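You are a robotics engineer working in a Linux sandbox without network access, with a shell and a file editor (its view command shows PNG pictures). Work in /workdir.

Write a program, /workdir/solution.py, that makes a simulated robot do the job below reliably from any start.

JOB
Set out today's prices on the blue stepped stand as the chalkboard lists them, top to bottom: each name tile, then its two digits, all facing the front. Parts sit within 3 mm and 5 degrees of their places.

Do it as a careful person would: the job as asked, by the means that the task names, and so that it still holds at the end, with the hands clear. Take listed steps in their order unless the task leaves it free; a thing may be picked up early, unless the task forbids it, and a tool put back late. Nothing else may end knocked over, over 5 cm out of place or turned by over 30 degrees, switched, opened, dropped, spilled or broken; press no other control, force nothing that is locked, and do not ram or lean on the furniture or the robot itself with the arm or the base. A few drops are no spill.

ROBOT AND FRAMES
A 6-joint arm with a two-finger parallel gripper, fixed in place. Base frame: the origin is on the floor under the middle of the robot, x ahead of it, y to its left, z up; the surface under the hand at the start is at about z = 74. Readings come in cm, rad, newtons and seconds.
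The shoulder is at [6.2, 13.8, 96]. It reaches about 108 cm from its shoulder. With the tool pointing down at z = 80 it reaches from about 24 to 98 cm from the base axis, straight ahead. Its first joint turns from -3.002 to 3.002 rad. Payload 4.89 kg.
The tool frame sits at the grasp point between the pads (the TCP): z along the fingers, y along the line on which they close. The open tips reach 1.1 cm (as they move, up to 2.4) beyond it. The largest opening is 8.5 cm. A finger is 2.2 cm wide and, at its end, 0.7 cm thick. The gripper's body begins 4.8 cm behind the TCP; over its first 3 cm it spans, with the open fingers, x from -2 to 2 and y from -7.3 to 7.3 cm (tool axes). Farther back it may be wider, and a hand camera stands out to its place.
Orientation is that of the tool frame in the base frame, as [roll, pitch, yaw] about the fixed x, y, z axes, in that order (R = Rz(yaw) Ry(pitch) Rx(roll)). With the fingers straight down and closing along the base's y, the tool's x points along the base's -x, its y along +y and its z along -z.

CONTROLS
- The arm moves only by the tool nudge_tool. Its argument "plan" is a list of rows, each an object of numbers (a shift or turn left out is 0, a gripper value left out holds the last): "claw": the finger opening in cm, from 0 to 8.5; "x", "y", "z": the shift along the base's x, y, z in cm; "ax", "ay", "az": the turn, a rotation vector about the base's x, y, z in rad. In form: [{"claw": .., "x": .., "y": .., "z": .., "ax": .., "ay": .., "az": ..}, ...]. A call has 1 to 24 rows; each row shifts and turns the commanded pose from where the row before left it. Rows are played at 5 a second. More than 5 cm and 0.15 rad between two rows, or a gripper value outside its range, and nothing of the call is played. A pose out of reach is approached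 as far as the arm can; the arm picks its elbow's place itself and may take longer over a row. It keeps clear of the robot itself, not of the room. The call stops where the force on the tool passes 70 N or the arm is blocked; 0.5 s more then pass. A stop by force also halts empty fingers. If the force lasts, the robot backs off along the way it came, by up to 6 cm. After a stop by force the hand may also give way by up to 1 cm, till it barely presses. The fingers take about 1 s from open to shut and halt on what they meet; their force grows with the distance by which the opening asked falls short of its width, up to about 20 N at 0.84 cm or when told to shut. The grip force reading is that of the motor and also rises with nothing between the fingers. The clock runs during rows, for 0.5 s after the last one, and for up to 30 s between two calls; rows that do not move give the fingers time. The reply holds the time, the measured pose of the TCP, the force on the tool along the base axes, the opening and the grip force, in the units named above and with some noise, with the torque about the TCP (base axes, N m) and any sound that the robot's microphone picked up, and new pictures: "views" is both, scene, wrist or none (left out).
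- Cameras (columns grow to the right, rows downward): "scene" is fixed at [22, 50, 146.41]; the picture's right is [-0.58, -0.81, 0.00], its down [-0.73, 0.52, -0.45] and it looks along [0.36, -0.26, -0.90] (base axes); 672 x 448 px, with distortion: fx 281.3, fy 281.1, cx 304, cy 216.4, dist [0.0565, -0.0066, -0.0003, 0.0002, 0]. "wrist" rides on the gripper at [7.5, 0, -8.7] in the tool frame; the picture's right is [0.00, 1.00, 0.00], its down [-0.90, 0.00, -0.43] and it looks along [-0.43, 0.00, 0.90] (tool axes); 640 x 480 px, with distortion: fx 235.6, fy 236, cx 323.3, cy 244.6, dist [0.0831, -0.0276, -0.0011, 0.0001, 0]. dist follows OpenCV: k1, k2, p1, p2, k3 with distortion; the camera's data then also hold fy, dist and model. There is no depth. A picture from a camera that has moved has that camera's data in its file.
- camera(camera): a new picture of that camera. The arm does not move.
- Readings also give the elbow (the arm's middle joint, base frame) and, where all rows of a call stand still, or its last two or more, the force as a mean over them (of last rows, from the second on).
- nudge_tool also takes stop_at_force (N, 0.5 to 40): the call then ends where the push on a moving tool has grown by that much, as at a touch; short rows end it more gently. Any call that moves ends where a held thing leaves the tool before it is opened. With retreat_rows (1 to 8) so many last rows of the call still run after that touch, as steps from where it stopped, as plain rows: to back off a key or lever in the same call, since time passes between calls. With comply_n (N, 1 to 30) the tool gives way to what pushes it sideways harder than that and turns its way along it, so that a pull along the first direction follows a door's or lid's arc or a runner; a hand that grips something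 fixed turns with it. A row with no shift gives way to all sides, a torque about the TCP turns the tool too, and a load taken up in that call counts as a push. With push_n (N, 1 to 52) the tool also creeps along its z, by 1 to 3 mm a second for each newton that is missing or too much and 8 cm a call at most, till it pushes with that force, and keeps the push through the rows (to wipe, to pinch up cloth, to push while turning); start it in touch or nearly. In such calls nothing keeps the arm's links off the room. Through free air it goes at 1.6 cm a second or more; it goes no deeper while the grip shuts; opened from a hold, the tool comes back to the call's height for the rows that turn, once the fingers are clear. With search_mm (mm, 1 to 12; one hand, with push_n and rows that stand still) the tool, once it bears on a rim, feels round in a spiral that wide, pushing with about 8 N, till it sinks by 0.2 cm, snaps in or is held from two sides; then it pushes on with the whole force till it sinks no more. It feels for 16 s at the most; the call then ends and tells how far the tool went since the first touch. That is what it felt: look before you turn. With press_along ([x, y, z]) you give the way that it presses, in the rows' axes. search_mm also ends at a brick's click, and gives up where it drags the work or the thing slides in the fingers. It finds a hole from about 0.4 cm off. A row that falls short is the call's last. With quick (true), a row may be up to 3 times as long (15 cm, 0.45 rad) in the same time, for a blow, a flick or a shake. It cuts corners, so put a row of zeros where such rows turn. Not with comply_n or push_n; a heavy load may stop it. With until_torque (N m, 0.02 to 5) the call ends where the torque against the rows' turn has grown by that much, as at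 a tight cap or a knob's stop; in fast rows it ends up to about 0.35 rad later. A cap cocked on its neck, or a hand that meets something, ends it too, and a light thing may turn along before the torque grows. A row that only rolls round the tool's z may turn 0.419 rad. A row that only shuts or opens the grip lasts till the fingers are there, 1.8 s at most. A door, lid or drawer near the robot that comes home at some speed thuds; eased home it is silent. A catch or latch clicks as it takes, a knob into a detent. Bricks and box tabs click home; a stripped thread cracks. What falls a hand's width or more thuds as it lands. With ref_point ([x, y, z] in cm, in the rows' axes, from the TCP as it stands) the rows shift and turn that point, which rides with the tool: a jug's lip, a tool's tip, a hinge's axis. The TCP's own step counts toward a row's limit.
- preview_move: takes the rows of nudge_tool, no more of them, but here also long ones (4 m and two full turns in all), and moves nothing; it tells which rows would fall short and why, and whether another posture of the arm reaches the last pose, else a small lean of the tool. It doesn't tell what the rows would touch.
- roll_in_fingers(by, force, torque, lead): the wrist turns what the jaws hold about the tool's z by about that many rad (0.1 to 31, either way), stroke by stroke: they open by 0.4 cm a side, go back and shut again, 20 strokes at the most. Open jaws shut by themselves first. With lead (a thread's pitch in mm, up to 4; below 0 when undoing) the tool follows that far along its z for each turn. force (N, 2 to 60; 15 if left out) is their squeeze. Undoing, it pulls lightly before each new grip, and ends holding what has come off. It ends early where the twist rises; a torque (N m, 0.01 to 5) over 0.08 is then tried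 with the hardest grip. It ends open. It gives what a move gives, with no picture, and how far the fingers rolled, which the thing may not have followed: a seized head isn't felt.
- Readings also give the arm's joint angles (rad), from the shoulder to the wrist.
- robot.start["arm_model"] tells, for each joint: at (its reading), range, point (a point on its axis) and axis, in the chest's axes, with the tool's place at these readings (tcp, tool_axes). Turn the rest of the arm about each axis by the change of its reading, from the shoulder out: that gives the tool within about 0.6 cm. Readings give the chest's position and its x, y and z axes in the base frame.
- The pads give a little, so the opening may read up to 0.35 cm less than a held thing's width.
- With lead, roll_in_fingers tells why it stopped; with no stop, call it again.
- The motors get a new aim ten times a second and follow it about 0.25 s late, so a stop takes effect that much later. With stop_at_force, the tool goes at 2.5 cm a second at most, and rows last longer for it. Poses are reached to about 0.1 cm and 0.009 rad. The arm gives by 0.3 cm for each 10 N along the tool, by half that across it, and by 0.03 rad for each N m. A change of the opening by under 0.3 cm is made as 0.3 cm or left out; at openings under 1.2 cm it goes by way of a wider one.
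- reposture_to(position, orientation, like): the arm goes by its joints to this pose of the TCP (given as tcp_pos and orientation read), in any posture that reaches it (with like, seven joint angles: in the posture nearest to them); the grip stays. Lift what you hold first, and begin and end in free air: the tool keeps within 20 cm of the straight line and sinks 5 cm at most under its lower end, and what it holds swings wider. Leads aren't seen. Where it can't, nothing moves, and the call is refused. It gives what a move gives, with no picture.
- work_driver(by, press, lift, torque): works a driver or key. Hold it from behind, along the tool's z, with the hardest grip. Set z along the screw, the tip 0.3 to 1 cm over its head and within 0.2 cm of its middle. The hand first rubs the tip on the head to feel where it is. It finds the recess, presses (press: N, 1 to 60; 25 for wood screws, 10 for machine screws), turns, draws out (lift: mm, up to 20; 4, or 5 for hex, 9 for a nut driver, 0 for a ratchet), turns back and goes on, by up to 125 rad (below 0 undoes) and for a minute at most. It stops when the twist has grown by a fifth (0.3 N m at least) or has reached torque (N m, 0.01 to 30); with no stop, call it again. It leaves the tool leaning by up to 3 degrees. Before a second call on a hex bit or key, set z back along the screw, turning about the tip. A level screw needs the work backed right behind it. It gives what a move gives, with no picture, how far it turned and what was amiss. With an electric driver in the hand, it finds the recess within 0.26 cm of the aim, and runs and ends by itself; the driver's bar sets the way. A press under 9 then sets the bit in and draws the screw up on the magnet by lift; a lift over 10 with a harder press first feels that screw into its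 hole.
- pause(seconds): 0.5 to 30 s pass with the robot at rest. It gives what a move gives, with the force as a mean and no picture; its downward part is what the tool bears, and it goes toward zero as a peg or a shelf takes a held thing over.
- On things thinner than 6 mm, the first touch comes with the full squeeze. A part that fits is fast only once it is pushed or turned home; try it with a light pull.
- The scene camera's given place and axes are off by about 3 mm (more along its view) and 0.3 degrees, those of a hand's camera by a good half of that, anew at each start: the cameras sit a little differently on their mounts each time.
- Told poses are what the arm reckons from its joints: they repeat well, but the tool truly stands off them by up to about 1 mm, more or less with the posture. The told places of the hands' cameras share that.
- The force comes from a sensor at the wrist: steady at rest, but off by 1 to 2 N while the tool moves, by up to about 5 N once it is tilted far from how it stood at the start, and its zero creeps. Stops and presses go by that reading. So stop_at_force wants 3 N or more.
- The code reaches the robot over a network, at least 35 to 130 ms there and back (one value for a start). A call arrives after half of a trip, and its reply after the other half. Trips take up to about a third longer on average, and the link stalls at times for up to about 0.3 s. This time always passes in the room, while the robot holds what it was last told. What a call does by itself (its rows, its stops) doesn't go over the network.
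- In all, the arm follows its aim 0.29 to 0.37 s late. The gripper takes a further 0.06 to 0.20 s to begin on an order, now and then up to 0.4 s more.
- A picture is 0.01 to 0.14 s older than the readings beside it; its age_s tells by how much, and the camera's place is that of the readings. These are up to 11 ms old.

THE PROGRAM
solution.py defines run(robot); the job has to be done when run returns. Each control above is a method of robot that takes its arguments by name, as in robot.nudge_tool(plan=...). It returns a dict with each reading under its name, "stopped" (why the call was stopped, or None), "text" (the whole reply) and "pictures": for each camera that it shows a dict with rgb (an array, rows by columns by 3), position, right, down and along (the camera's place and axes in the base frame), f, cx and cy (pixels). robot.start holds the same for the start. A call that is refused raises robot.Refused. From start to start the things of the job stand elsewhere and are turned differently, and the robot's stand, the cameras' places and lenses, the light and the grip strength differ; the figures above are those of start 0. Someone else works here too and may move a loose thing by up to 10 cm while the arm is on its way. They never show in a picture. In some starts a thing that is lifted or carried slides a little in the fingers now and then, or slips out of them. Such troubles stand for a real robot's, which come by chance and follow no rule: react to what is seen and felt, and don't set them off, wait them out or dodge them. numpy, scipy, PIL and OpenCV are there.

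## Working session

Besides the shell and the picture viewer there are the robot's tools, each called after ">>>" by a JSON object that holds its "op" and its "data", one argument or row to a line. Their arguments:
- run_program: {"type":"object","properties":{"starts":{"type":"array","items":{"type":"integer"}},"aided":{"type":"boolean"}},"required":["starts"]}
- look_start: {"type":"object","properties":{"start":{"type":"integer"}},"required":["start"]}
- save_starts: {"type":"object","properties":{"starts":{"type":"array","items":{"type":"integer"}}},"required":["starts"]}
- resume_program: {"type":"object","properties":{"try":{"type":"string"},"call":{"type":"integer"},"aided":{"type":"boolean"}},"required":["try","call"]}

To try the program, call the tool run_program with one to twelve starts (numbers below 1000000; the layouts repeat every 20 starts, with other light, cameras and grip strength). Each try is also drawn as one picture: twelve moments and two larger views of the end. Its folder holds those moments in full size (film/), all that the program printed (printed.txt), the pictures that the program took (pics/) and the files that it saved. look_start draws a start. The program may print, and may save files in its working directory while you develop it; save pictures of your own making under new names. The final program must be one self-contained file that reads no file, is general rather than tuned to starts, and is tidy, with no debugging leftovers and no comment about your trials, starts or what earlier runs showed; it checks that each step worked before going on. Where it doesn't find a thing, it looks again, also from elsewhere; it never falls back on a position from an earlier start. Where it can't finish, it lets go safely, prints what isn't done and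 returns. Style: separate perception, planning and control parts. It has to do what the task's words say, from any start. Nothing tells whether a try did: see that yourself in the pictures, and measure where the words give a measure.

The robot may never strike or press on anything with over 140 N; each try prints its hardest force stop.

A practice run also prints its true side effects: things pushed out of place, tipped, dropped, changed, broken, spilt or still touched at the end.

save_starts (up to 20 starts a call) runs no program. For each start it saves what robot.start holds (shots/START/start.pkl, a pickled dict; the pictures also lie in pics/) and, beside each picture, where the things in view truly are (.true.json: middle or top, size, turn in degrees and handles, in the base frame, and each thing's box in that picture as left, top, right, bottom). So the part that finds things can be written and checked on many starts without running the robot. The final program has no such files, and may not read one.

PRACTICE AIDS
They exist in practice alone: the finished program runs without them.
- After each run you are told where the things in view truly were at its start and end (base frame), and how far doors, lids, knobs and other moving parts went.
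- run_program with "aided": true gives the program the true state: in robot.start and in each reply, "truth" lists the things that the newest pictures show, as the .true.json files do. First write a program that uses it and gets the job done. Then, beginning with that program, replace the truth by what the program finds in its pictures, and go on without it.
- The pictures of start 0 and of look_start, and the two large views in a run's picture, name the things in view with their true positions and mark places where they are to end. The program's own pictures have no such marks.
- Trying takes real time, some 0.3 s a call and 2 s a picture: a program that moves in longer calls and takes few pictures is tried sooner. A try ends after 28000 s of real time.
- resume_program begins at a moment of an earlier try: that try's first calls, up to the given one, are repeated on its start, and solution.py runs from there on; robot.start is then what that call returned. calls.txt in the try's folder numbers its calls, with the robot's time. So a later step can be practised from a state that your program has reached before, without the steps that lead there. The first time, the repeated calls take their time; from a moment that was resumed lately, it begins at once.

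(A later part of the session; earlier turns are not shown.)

```bash
cd /workdir && cat src/45_racks.py src/50_reading.py src/60_arm.py src/70_ctl.py
```

```text
# =============================================================================================
# Perception: the racks
# =============================================================================================

def rack_places(kind):
    return grid(RACK_PLACES[kind], GROOVES, [RACK_FLOOR + TILE_HIGH / 2])


def rack_layer(image, kind):
    """High on tiles of this kind, lower on the dark rack, 0 elsewhere."""
    hue, saturation, value = np.moveaxis(cv2.cvtColor(
        cv2.GaussianBlur(image, (0, 0), 0.7) / 255, cv2.COLOR_RGB2HSV), -1, 0)
    yellow, blue, warm = (ramp(np.abs(hue - middle), wide + 6, wide)
                          for middle, wide in ((52, 11), (222, 22), (32, 20)))
    vivid = ramp(saturation - 0.28 * warm, 0.35, 0.5) * ramp(value, 0.12, 0.25) * (1 - blue)
    dark = ramp(value / np.median(value), 0.65, 0.4) * ramp(np.abs(hue - 22), 40, 25)
    return np.maximum(vivid * (yellow if kind == "digit" else 1 - yellow), 0.35 * dark)


def find_rack(views, kind, places, middle, reach, yaw, swing):
    """A rough pose of the rack with tiles of this kind at these places, or None."""
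    half = tile_size(kind) / 2
    body = grid(np.linspace(-0.8, 0.8, int(half[0]) + 1) * half[0], [0], [0.5, half[2] - 0.1])
    long, deep = RACK_LONG / 2 + 2.5, RACK_DEEP / 2 + 2.5
    beside = np.vstack([grid([-long, long], GROOVES, [0]),
                        grid(np.linspace(-long, long, 6), [-deep, deep], [0])])
    template = [((places[:, None] + body).reshape(-1, 3), 1.0), (beside, -0.7),
                (grid(np.linspace(-11, 11, 6), [-3.5, 3.5], [RACK_FLOOR]), 0.25),
                (np.vstack([places + (0, side * 2, half[2]) for side in (-1, 1)]), -0.3)]
    layers = [rack_layer(view.image, kind) for view in views]
    _, pose = search_pose(views, layers, template, TABLE_Z, middle, reach,
                          yaw + np.arange(-swing, swing, 0.08), 0.7)
    score, pose = search_pose(views, layers, template, TABLE_Z, pose[:2, 3], 2.5,
                              yaw_of(pose) + np.radians(np.arange(-6, 6.1)), 0.15)
    return pose if score > 0.4 else None


def fit_rack(views, kind, pose, places):
    """Fit the rack by the edges of the tiles that stand at these places in it."""
    half = tile_size(kind) / 2
    tiles = Boxes(make_pose(places), np.tile(half - 0.05, (len(places), 1)))

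    def marks_for(view, now):
        solid = (tiles + RACK_BOXES.grown(-0.05)).at(now)
        return np.vstack([carry_marks(place, tile_marks(view, now @ place, half, solid))
                          for place in tiles.poses])

    def fit_from(start):
        return fit_pose(views, start, marks_for, colour_change, 4.0, (5, 3, 2), (0.5, 0.5, 0, 0, 0, 0.04))

    fits = [fit_from(shifted(pose, offset)) for offset in grid([-0.3, 0.3], [-0.6, 0, 0.6], [0])]
    return fit_from(max(fits, key=lambda fit: fit.matched).pose)


# =============================================================================================
# Perception: reading the board and the tiles
# =============================================================================================

INK_CELL = 0.1
HALF_TURNS = [make_pose(rotation=np.diag(signs)) for signs in
              ((1, 1, 1), (-1, 1, -1), (-1, -1, 1), (1, -1, -1))]


def face_picture(views, pose, half, solid):
    """The front of a thing, put together from the views that show it best, and where it shows."""
    xs, zs = (np.arange(INK_CELL / 2 - size, size, INK_CELL) for size in (half[0], half[2]))
    points = plane_points(pose, xs, -zs, -half[1])
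    total, weights = np.zeros(points.shape), np.zeros(points.shape[:2])
    for view in views:
        way = view.eye - pose[:3, 3]
        sharpness = -unit(way) @ pose[:3, 1] * view.focal[0] / np.linalg.norm(way)
        if sharpness > 2.0:
            shown = view.sees(points) & view.in_sight(points.reshape(-1, 3), solid).reshape(weights.shape)
            total += view.sample(points) * (shown * sharpness ** 4)[..., None]
            weights += shown * sharpness ** 4
    return (total / np.maximum(weights, 1e-6)[..., None]).astype(np.float32), weights > 0


def tile_ink(views, tile, pose, world):
    """The ink on the side of a tile that this pose calls its front; NaN where it is unseen."""
    picture, shown = face_picture(views, pose, tile.half, world.boxes(tile).grown(0.05))
    shown[:3], shown[-3:], shown[:, :3], shown[:, -3:] = False, False, False, False
    if shown.mean() < 0.3:
        return np.full(shown.shape, np.nan)
    light = np.sqrt(cv2.cvtColor(picture, cv2.COLOR_RGB2GRAY))
    inked = np.where(shown, light if tile.kind == "name" else -light, np.inf)
    kernel = np.ones((45, 3) if tile.kind == "name" else (13, 13))
    ink = np.where(shown, inked, 0) - np.where(shown, cv2.morphologyEx(inked, cv2.MORPH_OPEN, kernel), 0)
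    return np.where(shown, ramp(ink / max(np.percentile(ink[shown], 95), 3.0), 0.2, 0.8), np.nan)


def ink_likeness(first, second):
    """From 0 to 1, how alike two ink pictures are where both are seen, give or take a shift."""
    def likeness(shift):
        moved = np.roll(second, shift, (0, 1))
        both = ~np.isnan(first + moved)
        a, b = (cv2.GaussianBlur(np.where(both, ink, 0), (0, 0), 1.2) for ink in (first, moved))
        return float((a * b).sum() / np.sqrt(((a * a).sum() + 8) * ((b * b).sum() + 8)))

    return max(likeness(shift) for shift in product(range(-2, 3), repeat=2))


def shows_print(views, tile, world):
    """Whether a tile's own print, and no other, is seen where its pose has it."""
    ink = tile_ink(views, tile, tile.pose, world)
    best = max(ink_likeness(ink, other.print) for other in world.tiles if other.kind == tile.kind)
    return ink_likeness(ink, tile.print) > max(0.8, best - 0.04)


def identify(views, tile, world):
    """The tile that is really where this one is thought to be: itself, unless the print differs."""
    inks = [tile_ink(views, tile, tile.pose @ half_turn, world) for half_turn in HALF_TURNS]
    likeness = {other: max(ink_likeness(ink, other.print) for ink in inks)
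                for other in world.tiles if other.kind == tile.kind}
    best = max(likeness.values())
    if best < max(0.85, likeness[tile] + 0.07):
        return tile
    return min((other for other in likeness if likeness[other] > best - 0.04),
               key=lambda other: 0 if other.pose is None else apart(other.pose, tile.pose))


def orient_tile(views, tile, pose, world):
    """The half turn of a pose that puts the print in its place, and whether the print showed it.

    Without a print to see, the front is taken to be the side that shows least.
    """
    poses = [pose @ half_turn for half_turn in HALF_TURNS]
    inks = [tile_ink(views, tile, option, world) for option in poses]
    likeness = np.array([ink_likeness(ink, tile.print) for ink in inks])
    second, best = np.argsort(likeness)[-2:]
    if likeness[best] > 0.55:
        return poses[best], likeness[best] - likeness[second] > 0.1
    hidden = [np.isnan(ink).mean() + 0.01 * option[2, 2] for ink, option in zip(inks, poses)]
    return poses[np.argmax(hidden)], False


def runs_of(flags):
    steps = np.diff(np.r_[0, flags, 0].astype(int))
    return list(zip(np.flatnonzero(steps == 1), np.flatnonzero(steps == -1)))


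def lettering(ink):
    """The tallest line of an ink picture, cut close, or None."""
    ink = np.nan_to_num(ink)
    lines = runs_of((ink > 0.5).any(1))
    top, bottom = max(lines, key=lambda line: line[1] - line[0], default=(0, 0))
    if bottom - top < 1.5 / INK_CELL:
        return None
    columns = np.flatnonzero((ink[top:bottom] > 0.5).any(0))
    return ink[top:bottom, columns[0]:columns[-1] + 1]


def read_board(views, world):
    """The lettering of each line's name and two digits, top to bottom, or None."""
    half = np.array([SLATE_WIDE / 2 - 1, 0, SLATE_HIGH / 2 - 0.7])
    solid = STAND_BOXES.at(world.stand).grown(0.3)
    picture, shown = face_picture(views, slate_pose(world.board), half, solid)
    grey = picture.min(2)
    chalk = np.where(shown, grey - np.median(grey[shown]), 0) if shown.mean() > 0.9 else 0 * grey
    ink = ramp(chalk / max(np.percentile(chalk, 96), 20), 0.25, 0.75)
    split = int(0.68 * ink.shape[1])
    lines = [line for line in runs_of((ink[:, split:] > 0.5).any(1))
             if line[1] - line[0] > 2.0 / INK_CELL][-STEPS:]
    entries = []
    for top, bottom in lines:
        name, price = (lettering(part) for part in np.hsplit(ink[top - 3:bottom + 3], [split]))
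        if name is None or price is None:
            return None
        third = price.shape[1] // 3
        gap = third + int(price.sum(0)[third:-third].argmin())
        entries.append([name, lettering(price[:, :gap]), lettering(price[:, gap:])])
    complete = len(entries) == STEPS and all(part is not None for line in entries for part in line)
    return entries if complete else None


def lettering_difference(first, second, kind):
    """How far two letterings differ, from 0 up; their columns may stretch to meet."""
    wide = 96 if kind == "name" else 20
    a, b = (cv2.GaussianBlur(cv2.resize(ink.astype(np.float32), (wide, 24)), (0, 0), 1.2,
                             borderType=cv2.BORDER_CONSTANT).T for ink in (first, second))
    a, b = ((ink - ink.mean()) / (ink.std() + 1e-3) for ink in (a, b))
    costs = ((a[:, None] - b[None]) ** 2).mean(2)
    totals = np.full((wide + 1, wide + 1), np.inf)
    totals[0, 0] = 0
    band = wide // 10
    for i in range(wide):
        for j in range(max(0, i - band), min(wide, i + band + 1)):
            totals[i + 1, j + 1] = costs[i, j] + min(totals[i, j] + costs[i, j],
                                                     totals[i, j + 1] + 0.3, totals[i + 1, j] + 0.3)
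    return float(totals[-1, -1] / (2 * wide))


def match_tiles(entries, tiles):
    """Which tile shows what each slot needs, as {(step, column): tile}; None where in doubt."""
    chosen = {}
    for kind in TILE_LENGTH:
        slots = [(step, column) for step, column in ALL_SLOTS if SLOTS[column][0] == kind]
        legible = [tile for tile in tiles if tile.kind == kind and lettering(tile.print) is not None]
        if len(legible) < len(slots):
            return None
        costs = np.array([[lettering_difference(entries[STEPS - 1 - step][column],
                                                lettering(tile.print), kind) for tile in legible]
                          for step, column in slots])
        rows, columns = linear_sum_assignment(costs)
        if (costs[rows, columns] > np.minimum(costs.min(1) + 0.25, 0.6)).any():
            return None
        chosen.update({slots[row]: legible[column] for row, column in zip(rows, columns)})
    return chosen

# =============================================================================================
# Planning: reach
# =============================================================================================

FINGERS_DOWN = np.diag([-1.0, 1.0, -1.0])
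LINK_RADIUS = 4.8


def hand_rotation(heading, tilt=0.0, lean=0.0):
    """Fingers down, camera looking toward `heading`; `tilt` raises its gaze, `lean` rolls it."""
    return Rotation.from_euler("ZYX", [heading, -tilt, lean]).as_matrix() @ FINGERS_DOWN


def hand_angles(pose):
    heading, pitch, lean = Rotation.from_matrix(pose[:3, :3] @ FINGERS_DOWN).as_euler("ZYX")
    return np.array([heading, -pitch, lean])


def levelled(pose):
    return make_pose(pose[:3, 3], hand_rotation(hand_angles(pose)[0]))


def view_pose(target, heading, elevation, distance, lift=np.radians(17)):
    """Tool pose whose camera sees `target` from this side, `lift` clear of the fingers' side."""
    gaze = turn("z", heading) @ (np.cos(elevation), 0, -np.sin(elevation))
    rotation = hand_rotation(heading, np.pi / 2 - elevation + lift - CAMERA_PITCH)
    return make_pose(np.asarray(target) - distance * gaze - rotation @ CAMERA_IN_TOOL, rotation)


class Kinematics:
    """The arm's joints, to tell which poses it reaches in its present kind of posture."""

    def __init__(self, start):
        model = start["arm_model"]
        chest = make_pose(start["chest position"], np.array(start["chest axes"]).T)
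        ranges = np.array(model["range"])
        live = ranges[:, 1] > ranges[:, 0]
        self.low, self.high = ranges[live].T
        self.rest = np.array(model["at"])[live]
        self.points = carry(chest, np.array(model["point"])[live])
        self.axes = unit(np.array(model["axis"])[live] @ chest[:3, :3].T)
        self.rest_tool = tool_pose(start)
        self.base = self.points[0, :2]

    def bearing(self, position):
        """The first joint's angle, about, with the tool over this place."""
        def angle(place):
            way = place[:2] - self.base
            return np.arctan2(way[1], way[0]) - np.arcsin(13.0 / max(np.linalg.norm(way), 14.0))
        return self.rest[0] + angle(np.asarray(position)) - angle(self.rest_tool[:3, 3])

    def angles(self, pose):
        """hand_angles, with the heading counted so that the last joint stays in its range."""
        angles = hand_angles(pose)
        bearing = self.bearing(pose[:3, 3])
        angles[0] = bearing + wrap(angles[0] - bearing)
        return angles

    def forward(self, joints):
        moved, points, axes = np.eye(4), [], []
        turns = Rotation.from_rotvec(self.axes * (joints - self.rest)[:, None]).as_matrix()
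        for point, axis, rotation in zip(self.points, self.axes, turns):
            points.append(carry(moved, point))
            axes.append(moved[:3, :3] @ axis)
            moved = moved @ make_pose(point - rotation @ point, rotation)
        return moved @ self.rest_tool, np.array(points), np.array(axes)

    def solve(self, pose):
        """Joint angles for a pose, or None."""
        joints = self.rest.copy()
        joints[0] = self.bearing(pose[:3, 3])
        joints[-1] = joints[0] - self.angles(pose)[0]
        for _ in range(40):
            tool, points, axes = self.forward(joints)
            error = np.r_[(pose[:3, 3] - tool[:3, 3]) / 40,
                          Rotation.from_matrix(pose[:3, :3] @ tool[:3, :3].T).as_rotvec()]
            if np.abs(error).max() < 5e-4:
                return joints
            jacobian = np.c_[np.cross(axes, tool[:3, 3] - points) / 40, axes].T
            step = np.linalg.solve(jacobian.T @ jacobian + 1e-4 * np.eye(6), jacobian.T @ error)
            joints = np.clip(joints + step * min(1.0, 0.4 / np.abs(step).max()),
                             self.low, self.high)
        return None

    def links(self, pose, margin=0.12):
        """Boxes round the forearm and wrist with the tool at a pose; None if out of reach."""
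        joints = self.solve(pose)
        if joints is None or abs(np.sin(joints[4])) < 0.2 + margin:
            return None
        if np.minimum(joints - self.low, self.high - joints).min() < margin:
            return None
        tool, points, axes = self.forward(joints)
        corner = points[4] + axes[4] * ((points[5] - points[4]) @ axes[4])
        ends = np.array([points[2], points[3], points[4], corner, carry(tool, (0, 0, -19.0))])
        ways = np.diff(ends, axis=0)
        along, across = unit(ways), axes[[2, 4, 3, 4]]
        across = unit(across - along * (across * along).sum(1, keepdims=True))
        return Boxes(make_pose(ends[:-1] + ways / 2,
                               np.stack([along, across, np.cross(along, across)], -1)),
                     np.linalg.norm(ways, axis=1)[:, None] * (0.5, 0, 0) + LINK_RADIUS)

    def between(self, first, last, stride=4.6, swing=0.13):
        """Poses from just after `first` up to `last`, evenly spaced."""
        start, end = self.angles(first), self.angles(last)
        count = int(max(1, np.ceil(apart(first, last) / stride),
                        np.ceil(np.abs(end - start).sum() / swing)))
        return [make_pose(first[:3, 3] + share * (last[:3, 3] - first[:3, 3]),
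                          hand_rotation(*(start + share * (end - start))))
                for share in np.arange(1, count + 1) / count]



# =============================================================================================
# Control: the arm
# =============================================================================================

class Arm:
    """Moves the tool, and keeps track of the pose last commanded and of what it carries."""

    def __init__(self, robot, planner):
        self.robot, self.planner = robot, planner
        self.reply = robot.start
        self.aim = tool_pose(robot.start)
        self.mount = np.zeros(6)
        self.load = Boxes()

    @property
    def pose(self):
        return tool_pose(self.reply)

    @property
    def opening(self):
        return self.reply["width"]

    def shape(self, opening=None):
        """The hand and its load, with the room that the fingers sweep to another opening."""
        openings = [self.opening] if opening is None else [self.opening, opening]
        return hand_boxes(max(openings), min(openings)) + self.load

    def play(self, rows, **options):
        self.reply = self.robot.nudge_tool(plan=rows, **options)
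        if self.reply["stopped"] or apart(self.aim, self.pose) > 0.8:
            self.aim = self.pose
            return False
        return True

    def follow(self, waypoints, opening=None, stride=4.6, **options):
        """Go straight through the waypoints. False where the move ended early."""
        poses = [self.aim]
        for waypoint in waypoints:
            poses += self.planner.kinematics.between(poses[-1], waypoint, stride)
        for first in range(0, len(poses) - 1, 24):
            piece = poses[first:first + 25]
            rows = []
            for before, after in zip(piece, piece[1:]):
                spin = Rotation.from_matrix(after[:3, :3] @ before[:3, :3].T).as_rotvec()
                values = np.r_[after[:3, 3] - before[:3, 3], spin]
                rows.append(dict(zip(("x", "y", "z", "ax", "ay", "az"), values.tolist())))
            if opening is not None:
                rows[0]["claw"] = float(opening)
            self.aim = piece[-1]
            if not self.play(rows, **options):
                return False
        return True

    def go(self, pose, opening=None, to_slot=False):
        """Go to a pose by a route that is clear of things."""
        route = self.planner.route(self.aim, pose, self.shape(opening), to_slot)
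        return route is not None and self.follow(route, opening)

    def home_in(self, pose, point=(0, 0, 0)):
        """Go to a pose close by, and make up for how far a point of the tool ends beside its aim."""
        moved = self.follow([pose], stride=1.2)
        for _ in range(3):
            x, y, _ = carry(pose, point) - carry(self.pose, point)
            if not moved or np.hypot(x, y) < 0.045:
                break
            moved = self.play([{"x": 0.6 * x, "y": 0.6 * y}])
        return moved

    def feel_for_slot(self):
        self.play([{"z": 0.0}] * 4, push_n=6, search_mm=3, press_along=[0, 0, -1])
        self.aim = self.pose

    def drag(self, shift):
        """Press lightly along the fingers, and keep on pressing while the tool shifts."""
        self.play([{"z": 0.0}] * 2, push_n=3.5)
        self.aim = self.pose
        self.follow([make_pose(shift) @ self.aim], stride=0.26, push_n=3.5)
        self.aim = self.pose

    def set_fingers(self, opening):
        self.play([{"claw": float(opening)}])

    def holds(self, width):
        return abs(self.opening - (width - 0.1)) < 0.4

    def shoot(self):
        self.play([{"z": 0.0}], views="wrist")

    def view(self, between_fingers=False):
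        """The last wrist picture. Of what lies between the fingers, they hide nothing."""
        parts = hand_parts(self.opening)[:1 if between_fingers else None]
        return View(self.reply["pictures"]["wrist"], [carry(self.pose, part) for part in parts],
                    self.mount)

    def look(self):
        self.shoot()
        return self.view()

    def look_at(self, target, wishes):
        """Views of a target, one for each (heading, elevation, distance) that can be had."""
        views = []
        for wish in wishes:
            pose = self.planner.vantage(target, *wish, self.shape(FULL_OPEN))
            if pose is not None and self.go(pose, None if len(self.load.poses) else FULL_OPEN):
                views.append(self.look())
        return views

    def scene_view(self):
        return View(self.robot.camera(camera="scene")["pictures"]["scene"])
```

```bash
cd /workdir && cat src/65_plan.py
```

```text
# =============================================================================================
# Planning: routes, viewpoints and grips
# =============================================================================================

HOVER = 6.0                 # the hand looks at a tile from this far before it takes it
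OVER = 3.8                  # a held tile is looked at this far over where it is to go
ROUTE_ROOM, GRIP_ROOM = 2.0, 0.15
MOST_TILT, MOST_TILT_AT_GOAL = np.radians([56, 25])
RELEASE = 0.8               # how far the fingers open to let go
PLAYS = (0.6, 1.0, 1.8)     # by how much the fingers may be wider than a tile as they come
LONGEST_DRAG = 6.0
TOP_GRIP = 3.3              # height of the TCP over the middle of a tile that is held to be set
MOST_SLIDE = 0.9            # a tile that has slid farther in the fingers is gripped anew
NEAREST_TO_BASE = 20.0

# The ways a tile can rest on the table, and how many regrips each is from standing upright.
RESTS = [np.eye(3), turn("y", np.pi / 2), turn("y", -np.pi / 2),
         turn("x", np.pi / 2), turn("x", -np.pi / 2), turn("x", np.pi)]
REGRIPS = {"digit": (0, 1, 1, 1, 1, 2), "name": (0, 1, 1, 2, 2, 2)}


def body_boxes():
    return Boxes.spanning([((-2.0, -4.0, -10.0), (2.0, 4.0, -4.8)),
                           ((-1.3, -6.8, -10.0), (1.3, 6.8, -5.6)),
                           ((-3.8, -3.8, -15.0), (3.8, 3.8, -7.8)),
                           ((3.8, -1.9, -12.8), (10.0, 1.9, -8.0)),
                           ((-6.2, -3.0, -12.8), (-3.8, 3.0, -7.8))])


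def finger_boxes(opening, shut=None, parts=1):
    """The fingers in the tool frame, from the pads back, with the room they sweep to `shut`."""
    shut = opening if shut is None else shut
    inner, outer, tip = shut / 2, opening / 2, tip_reach(shut)
    pieces = ((1.1, 0.8, tip - 3.8, tip), (1.9, 1.6, -4.8, tip - 3.8), (1.3, 3.2, -7.0, tip - 4.6))
    return Boxes.spanning([((-wide, side * inner, back), (wide, side * (outer + thick), front))
                           for wide, thick, back, front in pieces[:parts] for side in (-1, 1)])


def hand_boxes(opening, shut=None):
    return body_boxes() + finger_boxes(opening, shut, parts=3)


def tilt_of(poses):
    return np.arccos(np.clip(-poses[..., 2, 2], -1, 1))


def resting_pose(tile, rest, spot=(0, 0), yaw=0.0):
    return make_pose((*spot[:2], TABLE_Z + np.abs(rest[2]) @ tile.half), turn("z", yaw) @ rest)


@cache
def sample_grips(kind, axis):
    """Tool poses in a tile's frame that close along one of its axes, and how well each holds."""
    half = tile_size(kind) / 2
    first, second = np.delete(np.eye(3), axis, 0)
    angles = np.radians(np.arange(0, 360, 7.5))[:, None]
    ways = np.tile(np.cos(angles) * first + np.sin(angles) * second, (2, 1))
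    closing = np.repeat([1, -1], len(angles))[:, None] * np.eye(3)[axis]
    rotations = np.stack([np.cross(closing, ways), closing, ways], -1)[:, None]
    shares = np.linspace(-0.9, 0.9, 13)
    tips = grid(shares, shares, [0]) @ [first, second, first] * half
    grips = make_pose(tips - ways[:, None] * tip_reach(2 * half[axis]), rotations)

    pad = grid(np.linspace(-0.9, 0.9, 5), [0], -np.arange(0.15, 3.7, 0.35))
    points = tips[:, None] + pad @ rotations.swapaxes(2, 3)
    touch = (np.abs(points) < half - 0.1).all(-1)
    area = touch.mean(-1) * 2.2 * 3.75
    lever = np.linalg.norm((points * touch[..., None]).sum(2), axis=2) / touch.sum(2).clip(1)
    firm = area > 0.9
    firm[firm] = body_boxes().room(grips[firm], Boxes(np.eye(4), half)) > 0.4
    return grips[firm], (np.minimum(area, 3.0) / 3 - 0.06 * half[0] * lever)[firm]


@dataclass
class Move:
    """How to take a tile, and where to stand it."""
    tile: Tile
    grip: np.ndarray            # the tool's pose in the tile's frame
    width: float
    opening: float
    spot: np.ndarray = None     # a pose on the table; None where the tile goes right to its goal

    def target(self, world):
        return world.goal(self.tile) if self.spot is None else self.spot


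@dataclass
class Nudge:
    """How to shift a tile that cannot be gripped, with the shut fingers."""
    tile: Tile
    tool: np.ndarray            # the tool's pose in the tile's frame
    shift: np.ndarray
    pressed: bool               # the fingers drag it by its top, else they push at its side


class Planner:
    def __init__(self, kinematics, world):
        self.kinematics, self.world = kinematics, world
        self.random = np.random.default_rng(0)

    def reaches(self, *poses, margin=0.12):
        """Whether the arm gets to all these poses, its joints `margin` inside their ranges."""
        things = self.world.boxes()
        for pose in poses:
            wrist = carry(pose, (0, 0, -24.0))
            if np.linalg.norm(wrist[:2] - self.kinematics.base) < NEAREST_TO_BASE + 20 * margin:
                return False
            links = self.kinematics.links(pose, margin)
            if links is None or links.gaps(things).min() < 0.5:
                return False
        return True

    def lifted(self, pose, z):
        """The pose at height z at least, drawn toward the robot as far as the reach demands."""
        pose = raised(pose, max(z - pose[2, 3], 0))
        inward = unit(self.kinematics.base - pose[:2, 3])
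        for _ in range(8):
            if self.kinematics.links(pose) is not None:
                break
            pose[:2, 3] += 2.0 * inward
        return pose

    def ways_up_the_steps(self, start, goal):
        """Routes that come up to a slot from the stand's front, so not over tiles already set."""
        here, there = carry(np.linalg.inv(self.world.stand), [start[:3, 3], goal[:3, 3]])
        side = np.clip(here[0], STAND_LEFT - 8, STAND_RIGHT + 6)
        for z in start[2, 3] + np.array([0.0, 2.0]):
            beside, before = (make_pose((*carry(self.world.stand, (x, y, 0))[:2], z), pose[:3, :3])
                              for x, y, pose in ((side, 0.0, start), (there[0], -7.0, goal)))
            for first in ([], [beside]):
                yield [self.lifted(start, z), *first, before, raised(goal, 1.5), goal]

    def ways_over(self, start, goal):
        """Routes that go straight, or ever higher over what lies between."""
        yield [goal]
        for z in max(start[2, 3], goal[2, 3]) + np.array([0.0, 2.0, 5.0, 9.0, 14.0, 20.0]):
            yield [self.lifted(start, z), self.lifted(goal, z), goal]
        for rise, z in product((4.0, 0.0), (100.0, 110.0)):
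            first, last = (self.lifted(levelled(pose), z) for pose in (start, goal))
            for middle in ([], [self.kinematics.rest_tool]):
                yield [raised(start, rise), first, *middle, last, raised(goal, rise), goal]

    def route(self, start, goal, shape, to_slot=False):
        """Waypoints that take this shape to the goal clear of things, or None."""
        things = self.world.boxes()
        for wanted in (ROUTE_ROOM, 0.5):
            for waypoints in chain(self.ways_up_the_steps(start, goal) if to_slot else (),
                                   self.ways_over(start, goal)):
                poses = np.array([start] + [pose for ends in zip([start] + waypoints, waypoints)
                                            for pose in self.kinematics.between(*ends, stride=1.5)])
                room = shape.room(poses, things)
                gone = np.linalg.norm(poses[:, None, :3, 3] - poses[[0, -1], :3, 3], axis=2)
                needed = (room[[0, -1]] + 0.15 * (gone - 3).clip(0)).min(1).clip(None, wanted)
                if (room > needed - 0.1).all() and self.reaches(*poses[:0:-3], margin=0.03):
                    return waypoints
        return None

    def vantage(self, target, heading, elevation, distance, shape):
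        """A free tool pose from which the camera sees a target about as wished, or None."""
        changes = grid(np.arange(-0.9, 0.91, 0.15), np.arange(-0.3, 0.76, 0.15), (0, 4, 8))
        things = self.world.boxes()
        for swing, rise, back in changes[np.argsort(np.abs(changes) @ (1, 1.2, 0.06))]:
            pose = view_pose(target, heading + swing, min(elevation + rise, 1.5), distance + back)
            eye = carry(pose, CAMERA_IN_TOOL)
            in_sight = things.first_hit(eye, unit(target - eye)[None])[0] > distance + back - 9
            if in_sight and shape.room(pose, things, 4.0)[0] > 3.5 and self.reaches(pose):
                return pose
        return None

    def can_come_to(self, tool):
        return self.reaches(tool, shifted(tool, (0, 0, -HOVER)))

    def can_set(self, move):
        """Whether the hand has room to set the tile down as the move says, and to let go."""
        if move.spot is None and abs(move.grip[2, 3] - TOP_GRIP) > MOST_SLIDE:
            return False
        tool = move.target(self.world) @ move.grip
        hand = hand_boxes(move.width + RELEASE, move.width)
        most_tilt = MOST_TILT_AT_GOAL if move.spot is None else MOST_TILT + 0.1
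        return (hand.room(tool, self.world.boxes(move.tile))[0] > -0.05
                and tilt_of(tool) < most_tilt and self.reaches(tool, raised(tool, OVER)))

    def next_move(self, tile, setbacks):
        """The next step toward a tile's goal: the means and its move, which may be None.

        A tile that lies in that goal is moved first. `setbacks` counts how often each means has
        failed; those that keep failing come last.
        """
        place = tile.box(self.world.goal(tile))
        tile = next((other for other in self.world.others(tile)
                     if not self.world.in_place(other) and other.box().gaps(place)[0] < 0), tile)
        means = (self.direct_move, self.regrip_move, self.freeing_drag, self.righting_push,
                 self.clearing_move, self.any_drag)
        for plan in sorted(means, key=lambda plan: setbacks[plan] // 2):
            move = plan(tile)
            if move is not None:
                break
        return plan, move

    def direct_move(self, tile):
        """The move that takes a tile from the top and sets it at its goal."""
        if not tile.up_known or tile.pose[2, 2] < np.cos(MOST_TILT):
            return None
        things = self.world.boxes(tile)
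        for along in np.array([0, 0.2, -0.2, 0.4, -0.4]) * tile.half[0]:
            for opening, side in ((3.4, 1), (3.4, -1), (2.4, 1), (2.4, -1)):
                grip = make_pose((along, 0, TOP_GRIP), np.diag([side, -side, -1.0]))
                move, tool = Move(tile, grip, TILE_THICK, opening), tile.pose @ grip
                room = hand_boxes(opening, TILE_THICK).room([tool, shifted(tool, (0, 0, -3))], things)
                if room.min() > GRIP_ROOM and self.can_come_to(tool) and self.can_set(move):
                    return move
        return None

    def grips(self, tile, pose, least_room=GRIP_ROOM, thinning=1):
        """Sets of grips that have room with the tile at a pose: poses, merits, width, opening."""
        things = self.world.boxes(tile).near(pose[:3, 3], 25.0)
        for axis in np.flatnonzero(2 * tile.half < FULL_OPEN - 1.5):
            width = 2 * tile.half[axis]
            grips, merits = (values[::thinning] for values in sample_grips(tile.kind, axis))
            fits = tilt_of(pose @ grips) < MOST_TILT
            fits[fits] = finger_boxes(width + PLAYS[0], width).room(pose @ grips[fits], things, 0.8) > least_room
            for play in PLAYS:
                grips, merits = grips[fits], merits[fits]
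                tools, hand = pose @ grips, hand_boxes(width + play, width)
                room = np.minimum(hand.room(tools, things, 0.8),
                                  hand.room(shifted(tools, (0, 0, -3)), things, 0.8))
                fits = room > least_room
                if fits.any():
                    total = merits + room + 0.5 * play - 0.5 * tilt_of(tools) ** 2
                    yield grips[fits], total[fits], width, width + play

    def ranked_rests(self, tile, grip_sets, haste):
        """Moves and the rests in which they can stand the tile, the best first."""
        options = []
        for grips, merits, width, opening in grip_sets:
            for rest, regrips in zip(RESTS, REGRIPS[tile.kind]):
                tools = resting_pose(tile, rest) @ grips
                fits = ((tilt_of(tools) < MOST_TILT)
                        & (hand_boxes(opening, width).room(tools, TABLE_BOXES) > GRIP_ROOM))
                scores = (merits - 0.5 * tilt_of(tools) ** 2 - haste * regrips
                          + self.random.normal(0, 0.03, len(grips)))
                options += [(score, Move(tile, grip, width, opening), rest)
                            for score, grip in zip(scores[fits], grips[fits])]
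        return [option[1:] for option in sorted(options, key=lambda option: -option[0])]

    def regrip_move(self, tile):
        """A move that stands a tile on the bare table, nearer to upright if it can.

        Where the tile is hemmed in, a sure grip counts most; where it lies free, progress.
        """
        haste = 1.0 + max(tile.box().gaps(self.world.things(tile))[0], 0)
        tried = set()
        for move, rest in self.ranked_rests(tile, self.grips(tile, tile.pose), haste):
            key = (move.grip[:3, :3].tobytes(), rest.tobytes())
            if key not in tried and self.can_come_to(tile.pose @ move.grip):
                move.spot = self.free_spot(move, rest, tile.pose @ move.grip)
                if move.spot is not None:
                    return move
            tried.add(key)
        return None

    def can_be_gripped(self, tile, pose):
        return any(self.can_come_to(pose @ grip)
                   for grips, merits, _, _ in self.grips(tile, pose, 0.3, thinning=7)
                   for grip in grips[np.argsort(-merits)[:20:4]])

    def clearing_move(self, tile):
        """A move that takes away a neighbour which keeps the fingers from a tile."""
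        gaps = [(other.box().gaps(tile.box(), 9.0)[0], other) for other in self.world.others(tile)]
        near = [other for gap, other in sorted(gaps, key=lambda entry: entry[0]) if gap < 6.0]
        barred = [means for means in (Planner.regrip_move, Planner.righting_push,
                                      Planner.freeing_drag) if near and means(self, tile) is None]
        for group in chain(combinations(near, 1), combinations(near[:3], 2)):
            rest = [other for other in self.world.tiles if other not in group]
            planner = Planner(self.kinematics, replace(self.world, tiles=rest))
            if any(means(planner, tile) for means in barred):
                moves = (self.regrip_move(other) for other in group)
                return next((move for move in moves if move is not None), None)
        return None

    def slides(self, tile):
        """The level directions in which a tile can slide, each with its free length."""
        world, steps = self.world, np.arange(0, 18.0)
        if tile.box().gaps(STAND_BOXES.at(world.stand))[0] < -0.3:
            return
        nearest = min([world.stand, *world.racks.values()], key=lambda pose: apart(pose, tile.pose))
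        things = world.boxes(tile)
        for heading in yaw_of(nearest) + ALL_ROUND[::6]:
            direction = turn("z", heading)[:, 0]
            gaps = tile.box().room(make_pose(steps[:, None] * direction), things)
            free = np.cumprod(gaps > min(gaps[0], 0) - 0.25).sum() - 1
            if free >= 2:
                yield direction, free

    def best_nudge(self, tile, tools, merits, shift, pressed):
        """The nudge by the best of these tool poses that has room all the way, or None."""
        passed = [make_pose(share * shift) @ tools for share in (0, 0.25, 0.5, 0.75, 1)]
        things = self.world.boxes(tile).near(tile.pose[:3, 3], 30.0)
        room = np.min([hand_boxes(0.0).room(poses, things, 1.0)
                       for poses in passed + [shifted(tools, (0, 0, -3))]], 0)
        scores = merits + 2 * room + self.random.normal(0, 0.1, len(tools))
        tried = set()
        for tool in tools[np.argsort(-scores)][room[np.argsort(-scores)] > GRIP_ROOM]:
            key = tool[:3, :3].tobytes()
            if key not in tried and self.can_come_to(tool) and self.reaches(make_pose(shift) @ tool):
                return Nudge(tile, np.linalg.inv(tile.pose) @ tool, shift, pressed)
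            tried.add(key)
        return None

    def drag(self, tile, shift):
        """The best way to drag a tile by its top so far along the level, or None."""
        axis = np.abs(tile.pose[2, :3]).argmax()
        up = np.sign(tile.pose[2, axis]) * np.eye(3)[axis]
        normal = tile.pose[:3, :3] @ up
        shares = np.linspace(-0.6, 0.6, 5)
        offsets = grid(shares, shares, [0]) @ np.roll(np.eye(3), -1 - axis, 0) * tile.half
        leans = np.cross(Z_AXIS, [Z_AXIS, 0.7 * normal, -0.3 * unit(tile.pose[:3, 3] * (1, 1, 0))])
        rotations = np.array([lean @ hand_rotation(heading) for heading in ALL_ROUND[::3]
                              for lean in Rotation.from_rotvec(leans).as_matrix()])
        tips = make_pose(carry(tile.pose, offsets + up * tile.half)[:, None], rotations)
        merits = -0.5 * np.linalg.norm(offsets, axis=1)[:, None] - rotations[:, :, 2] @ normal
        tools = shifted(tips.reshape(-1, 4, 4), (0, 0, -tip_reach(0)))
        return self.best_nudge(tile, tools, merits.ravel(), shift - (shift @ normal) * normal, True)

    def righting_push(self, tile):
        """A push behind the top of a tile that leans steeply, to stand it up; or None."""
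        normal = tile.pose[:3, 1] * np.sign(tile.pose[2, 1])
        if not 0.2 < normal[2] < 0.9:
            return None
        frame = upright(*tile.pose[:3, 3], np.arctan2(normal[1], normal[0]))
        back, side, up = np.abs(frame[:3, :3].T @ tile.pose[:3, :3]) @ tile.half
        tips = grid(-back - np.array([1.2, 1.6, 2.0]), np.linspace(-0.7, 0.7, 7) * side,
                    up - np.arange(0.9, 2.5, 0.3))
        rotations = np.array([turn("y", tilt) @ hand_rotation(quarter * np.pi / 2)
                              for tilt in (0, 0.3) for quarter in range(4)])
        tools = (frame @ make_pose(tips[:, None], rotations)).reshape(-1, 4, 4)
        tools, tips = shifted(tools, (0, 0, -tip_reach(0))), np.repeat(tips, len(rotations), 0)
        run_up = hand_boxes(0.0).room(tools, tile.box())
        merits = -np.abs(tips[:, 1]) / side - tips[:, 2] - run_up
        lean = np.arcsin(normal[2])
        length = np.hypot(back, up) * 1.7
        shift = frame[:3, :3] @ (0.4 + length * np.sin(lean), 0, length * (1 - np.cos(lean)))
        return self.best_nudge(tile, tools[run_up > 0.25], merits[run_up > 0.25], shift, False)

    def freeing_drag(self, tile):
        """A drag toward the nearest place where a tile can be gripped."""
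        slides = list(self.slides(tile))
        for length in (2, 4, 6, 9, 13, 17):
            for direction, free in slides:
                pose = make_pose(length * direction) @ tile.pose
                if length <= free and self.can_be_gripped(tile, pose):
                    drag = self.drag(tile, min(length + 0.7, free, LONGEST_DRAG) * direction)
                    if drag is not None:
                        return drag
        return None

    def any_drag(self, tile):
        """A drag that at least makes a tile lie in another way."""
        shifts = [min(free, 4.0) * direction for direction, free in self.slides(tile)]
        shifts = shifts or [2.0 * turn("z", heading)[:, 0] for heading in ALL_ROUND[::9]]
        drags = (self.drag(tile, shift) for shift in self.random.permutation(shifts))
        return next((drag for drag in drags if drag is not None), None)

    def parking_spot(self, move, tool):
        """Where to stand a tile that is already in the hand, or None."""
        held = (move.grip[None], np.zeros(1), move.width, move.width + RELEASE)
        spots = (self.free_spot(move, rest, tool)
                 for _, rest in self.ranked_rests(move.tile, [held], 3.0))
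        return next((spot for spot in spots if spot is not None), None)

    def free_spot(self, move, rest, tool):
        """A pose on the bare table before the stand for a tile held so, in this rest; or None."""
        tile = move.tile
        places = carry(self.world.stand, grid(np.arange(-14, 27, 5), (-11, -14, -17), [0]))
        spots = np.array([resting_pose(tile, rest, place, yaw)
                          for place in places for yaw in ALL_ROUND[::4]])
        tools = spots @ move.grip
        things = self.world.things(tile)
        around = tile.box(np.eye(4)).room(spots, things, 10.0)
        swing = Rotation.from_matrix(tools[:, :3, :3] @ tool[:3, :3].T).magnitude()
        # The next grip is easiest where it closes along the line from the robot to the tile.
        closing = 1 if abs(rest[2, 1]) < 0.5 else 0 if tile.kind == "digit" else 2
        radial = (spots[:, :2, closing] * unit(spots[:, :2, 3])).sum(1)
        scores = (0.3 * around + np.abs(radial) + 0.3 * radial - 0.3 * swing
                  + self.random.normal(0, 0.1, len(spots))
                  - 0.03 * np.linalg.norm(tools[:, :3, 3] - tool[:3, 3], axis=1))
        fits = (around > 4.0) & (hand_boxes(move.opening).room(tools, things) > ROUTE_ROOM)
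        for index in [index for index in np.argsort(-scores) if fits[index]][:60]:
            if self.can_come_to(tools[index]) and self.reaches(raised(tools[index], OVER)):
                return spots[index]
        return None
```

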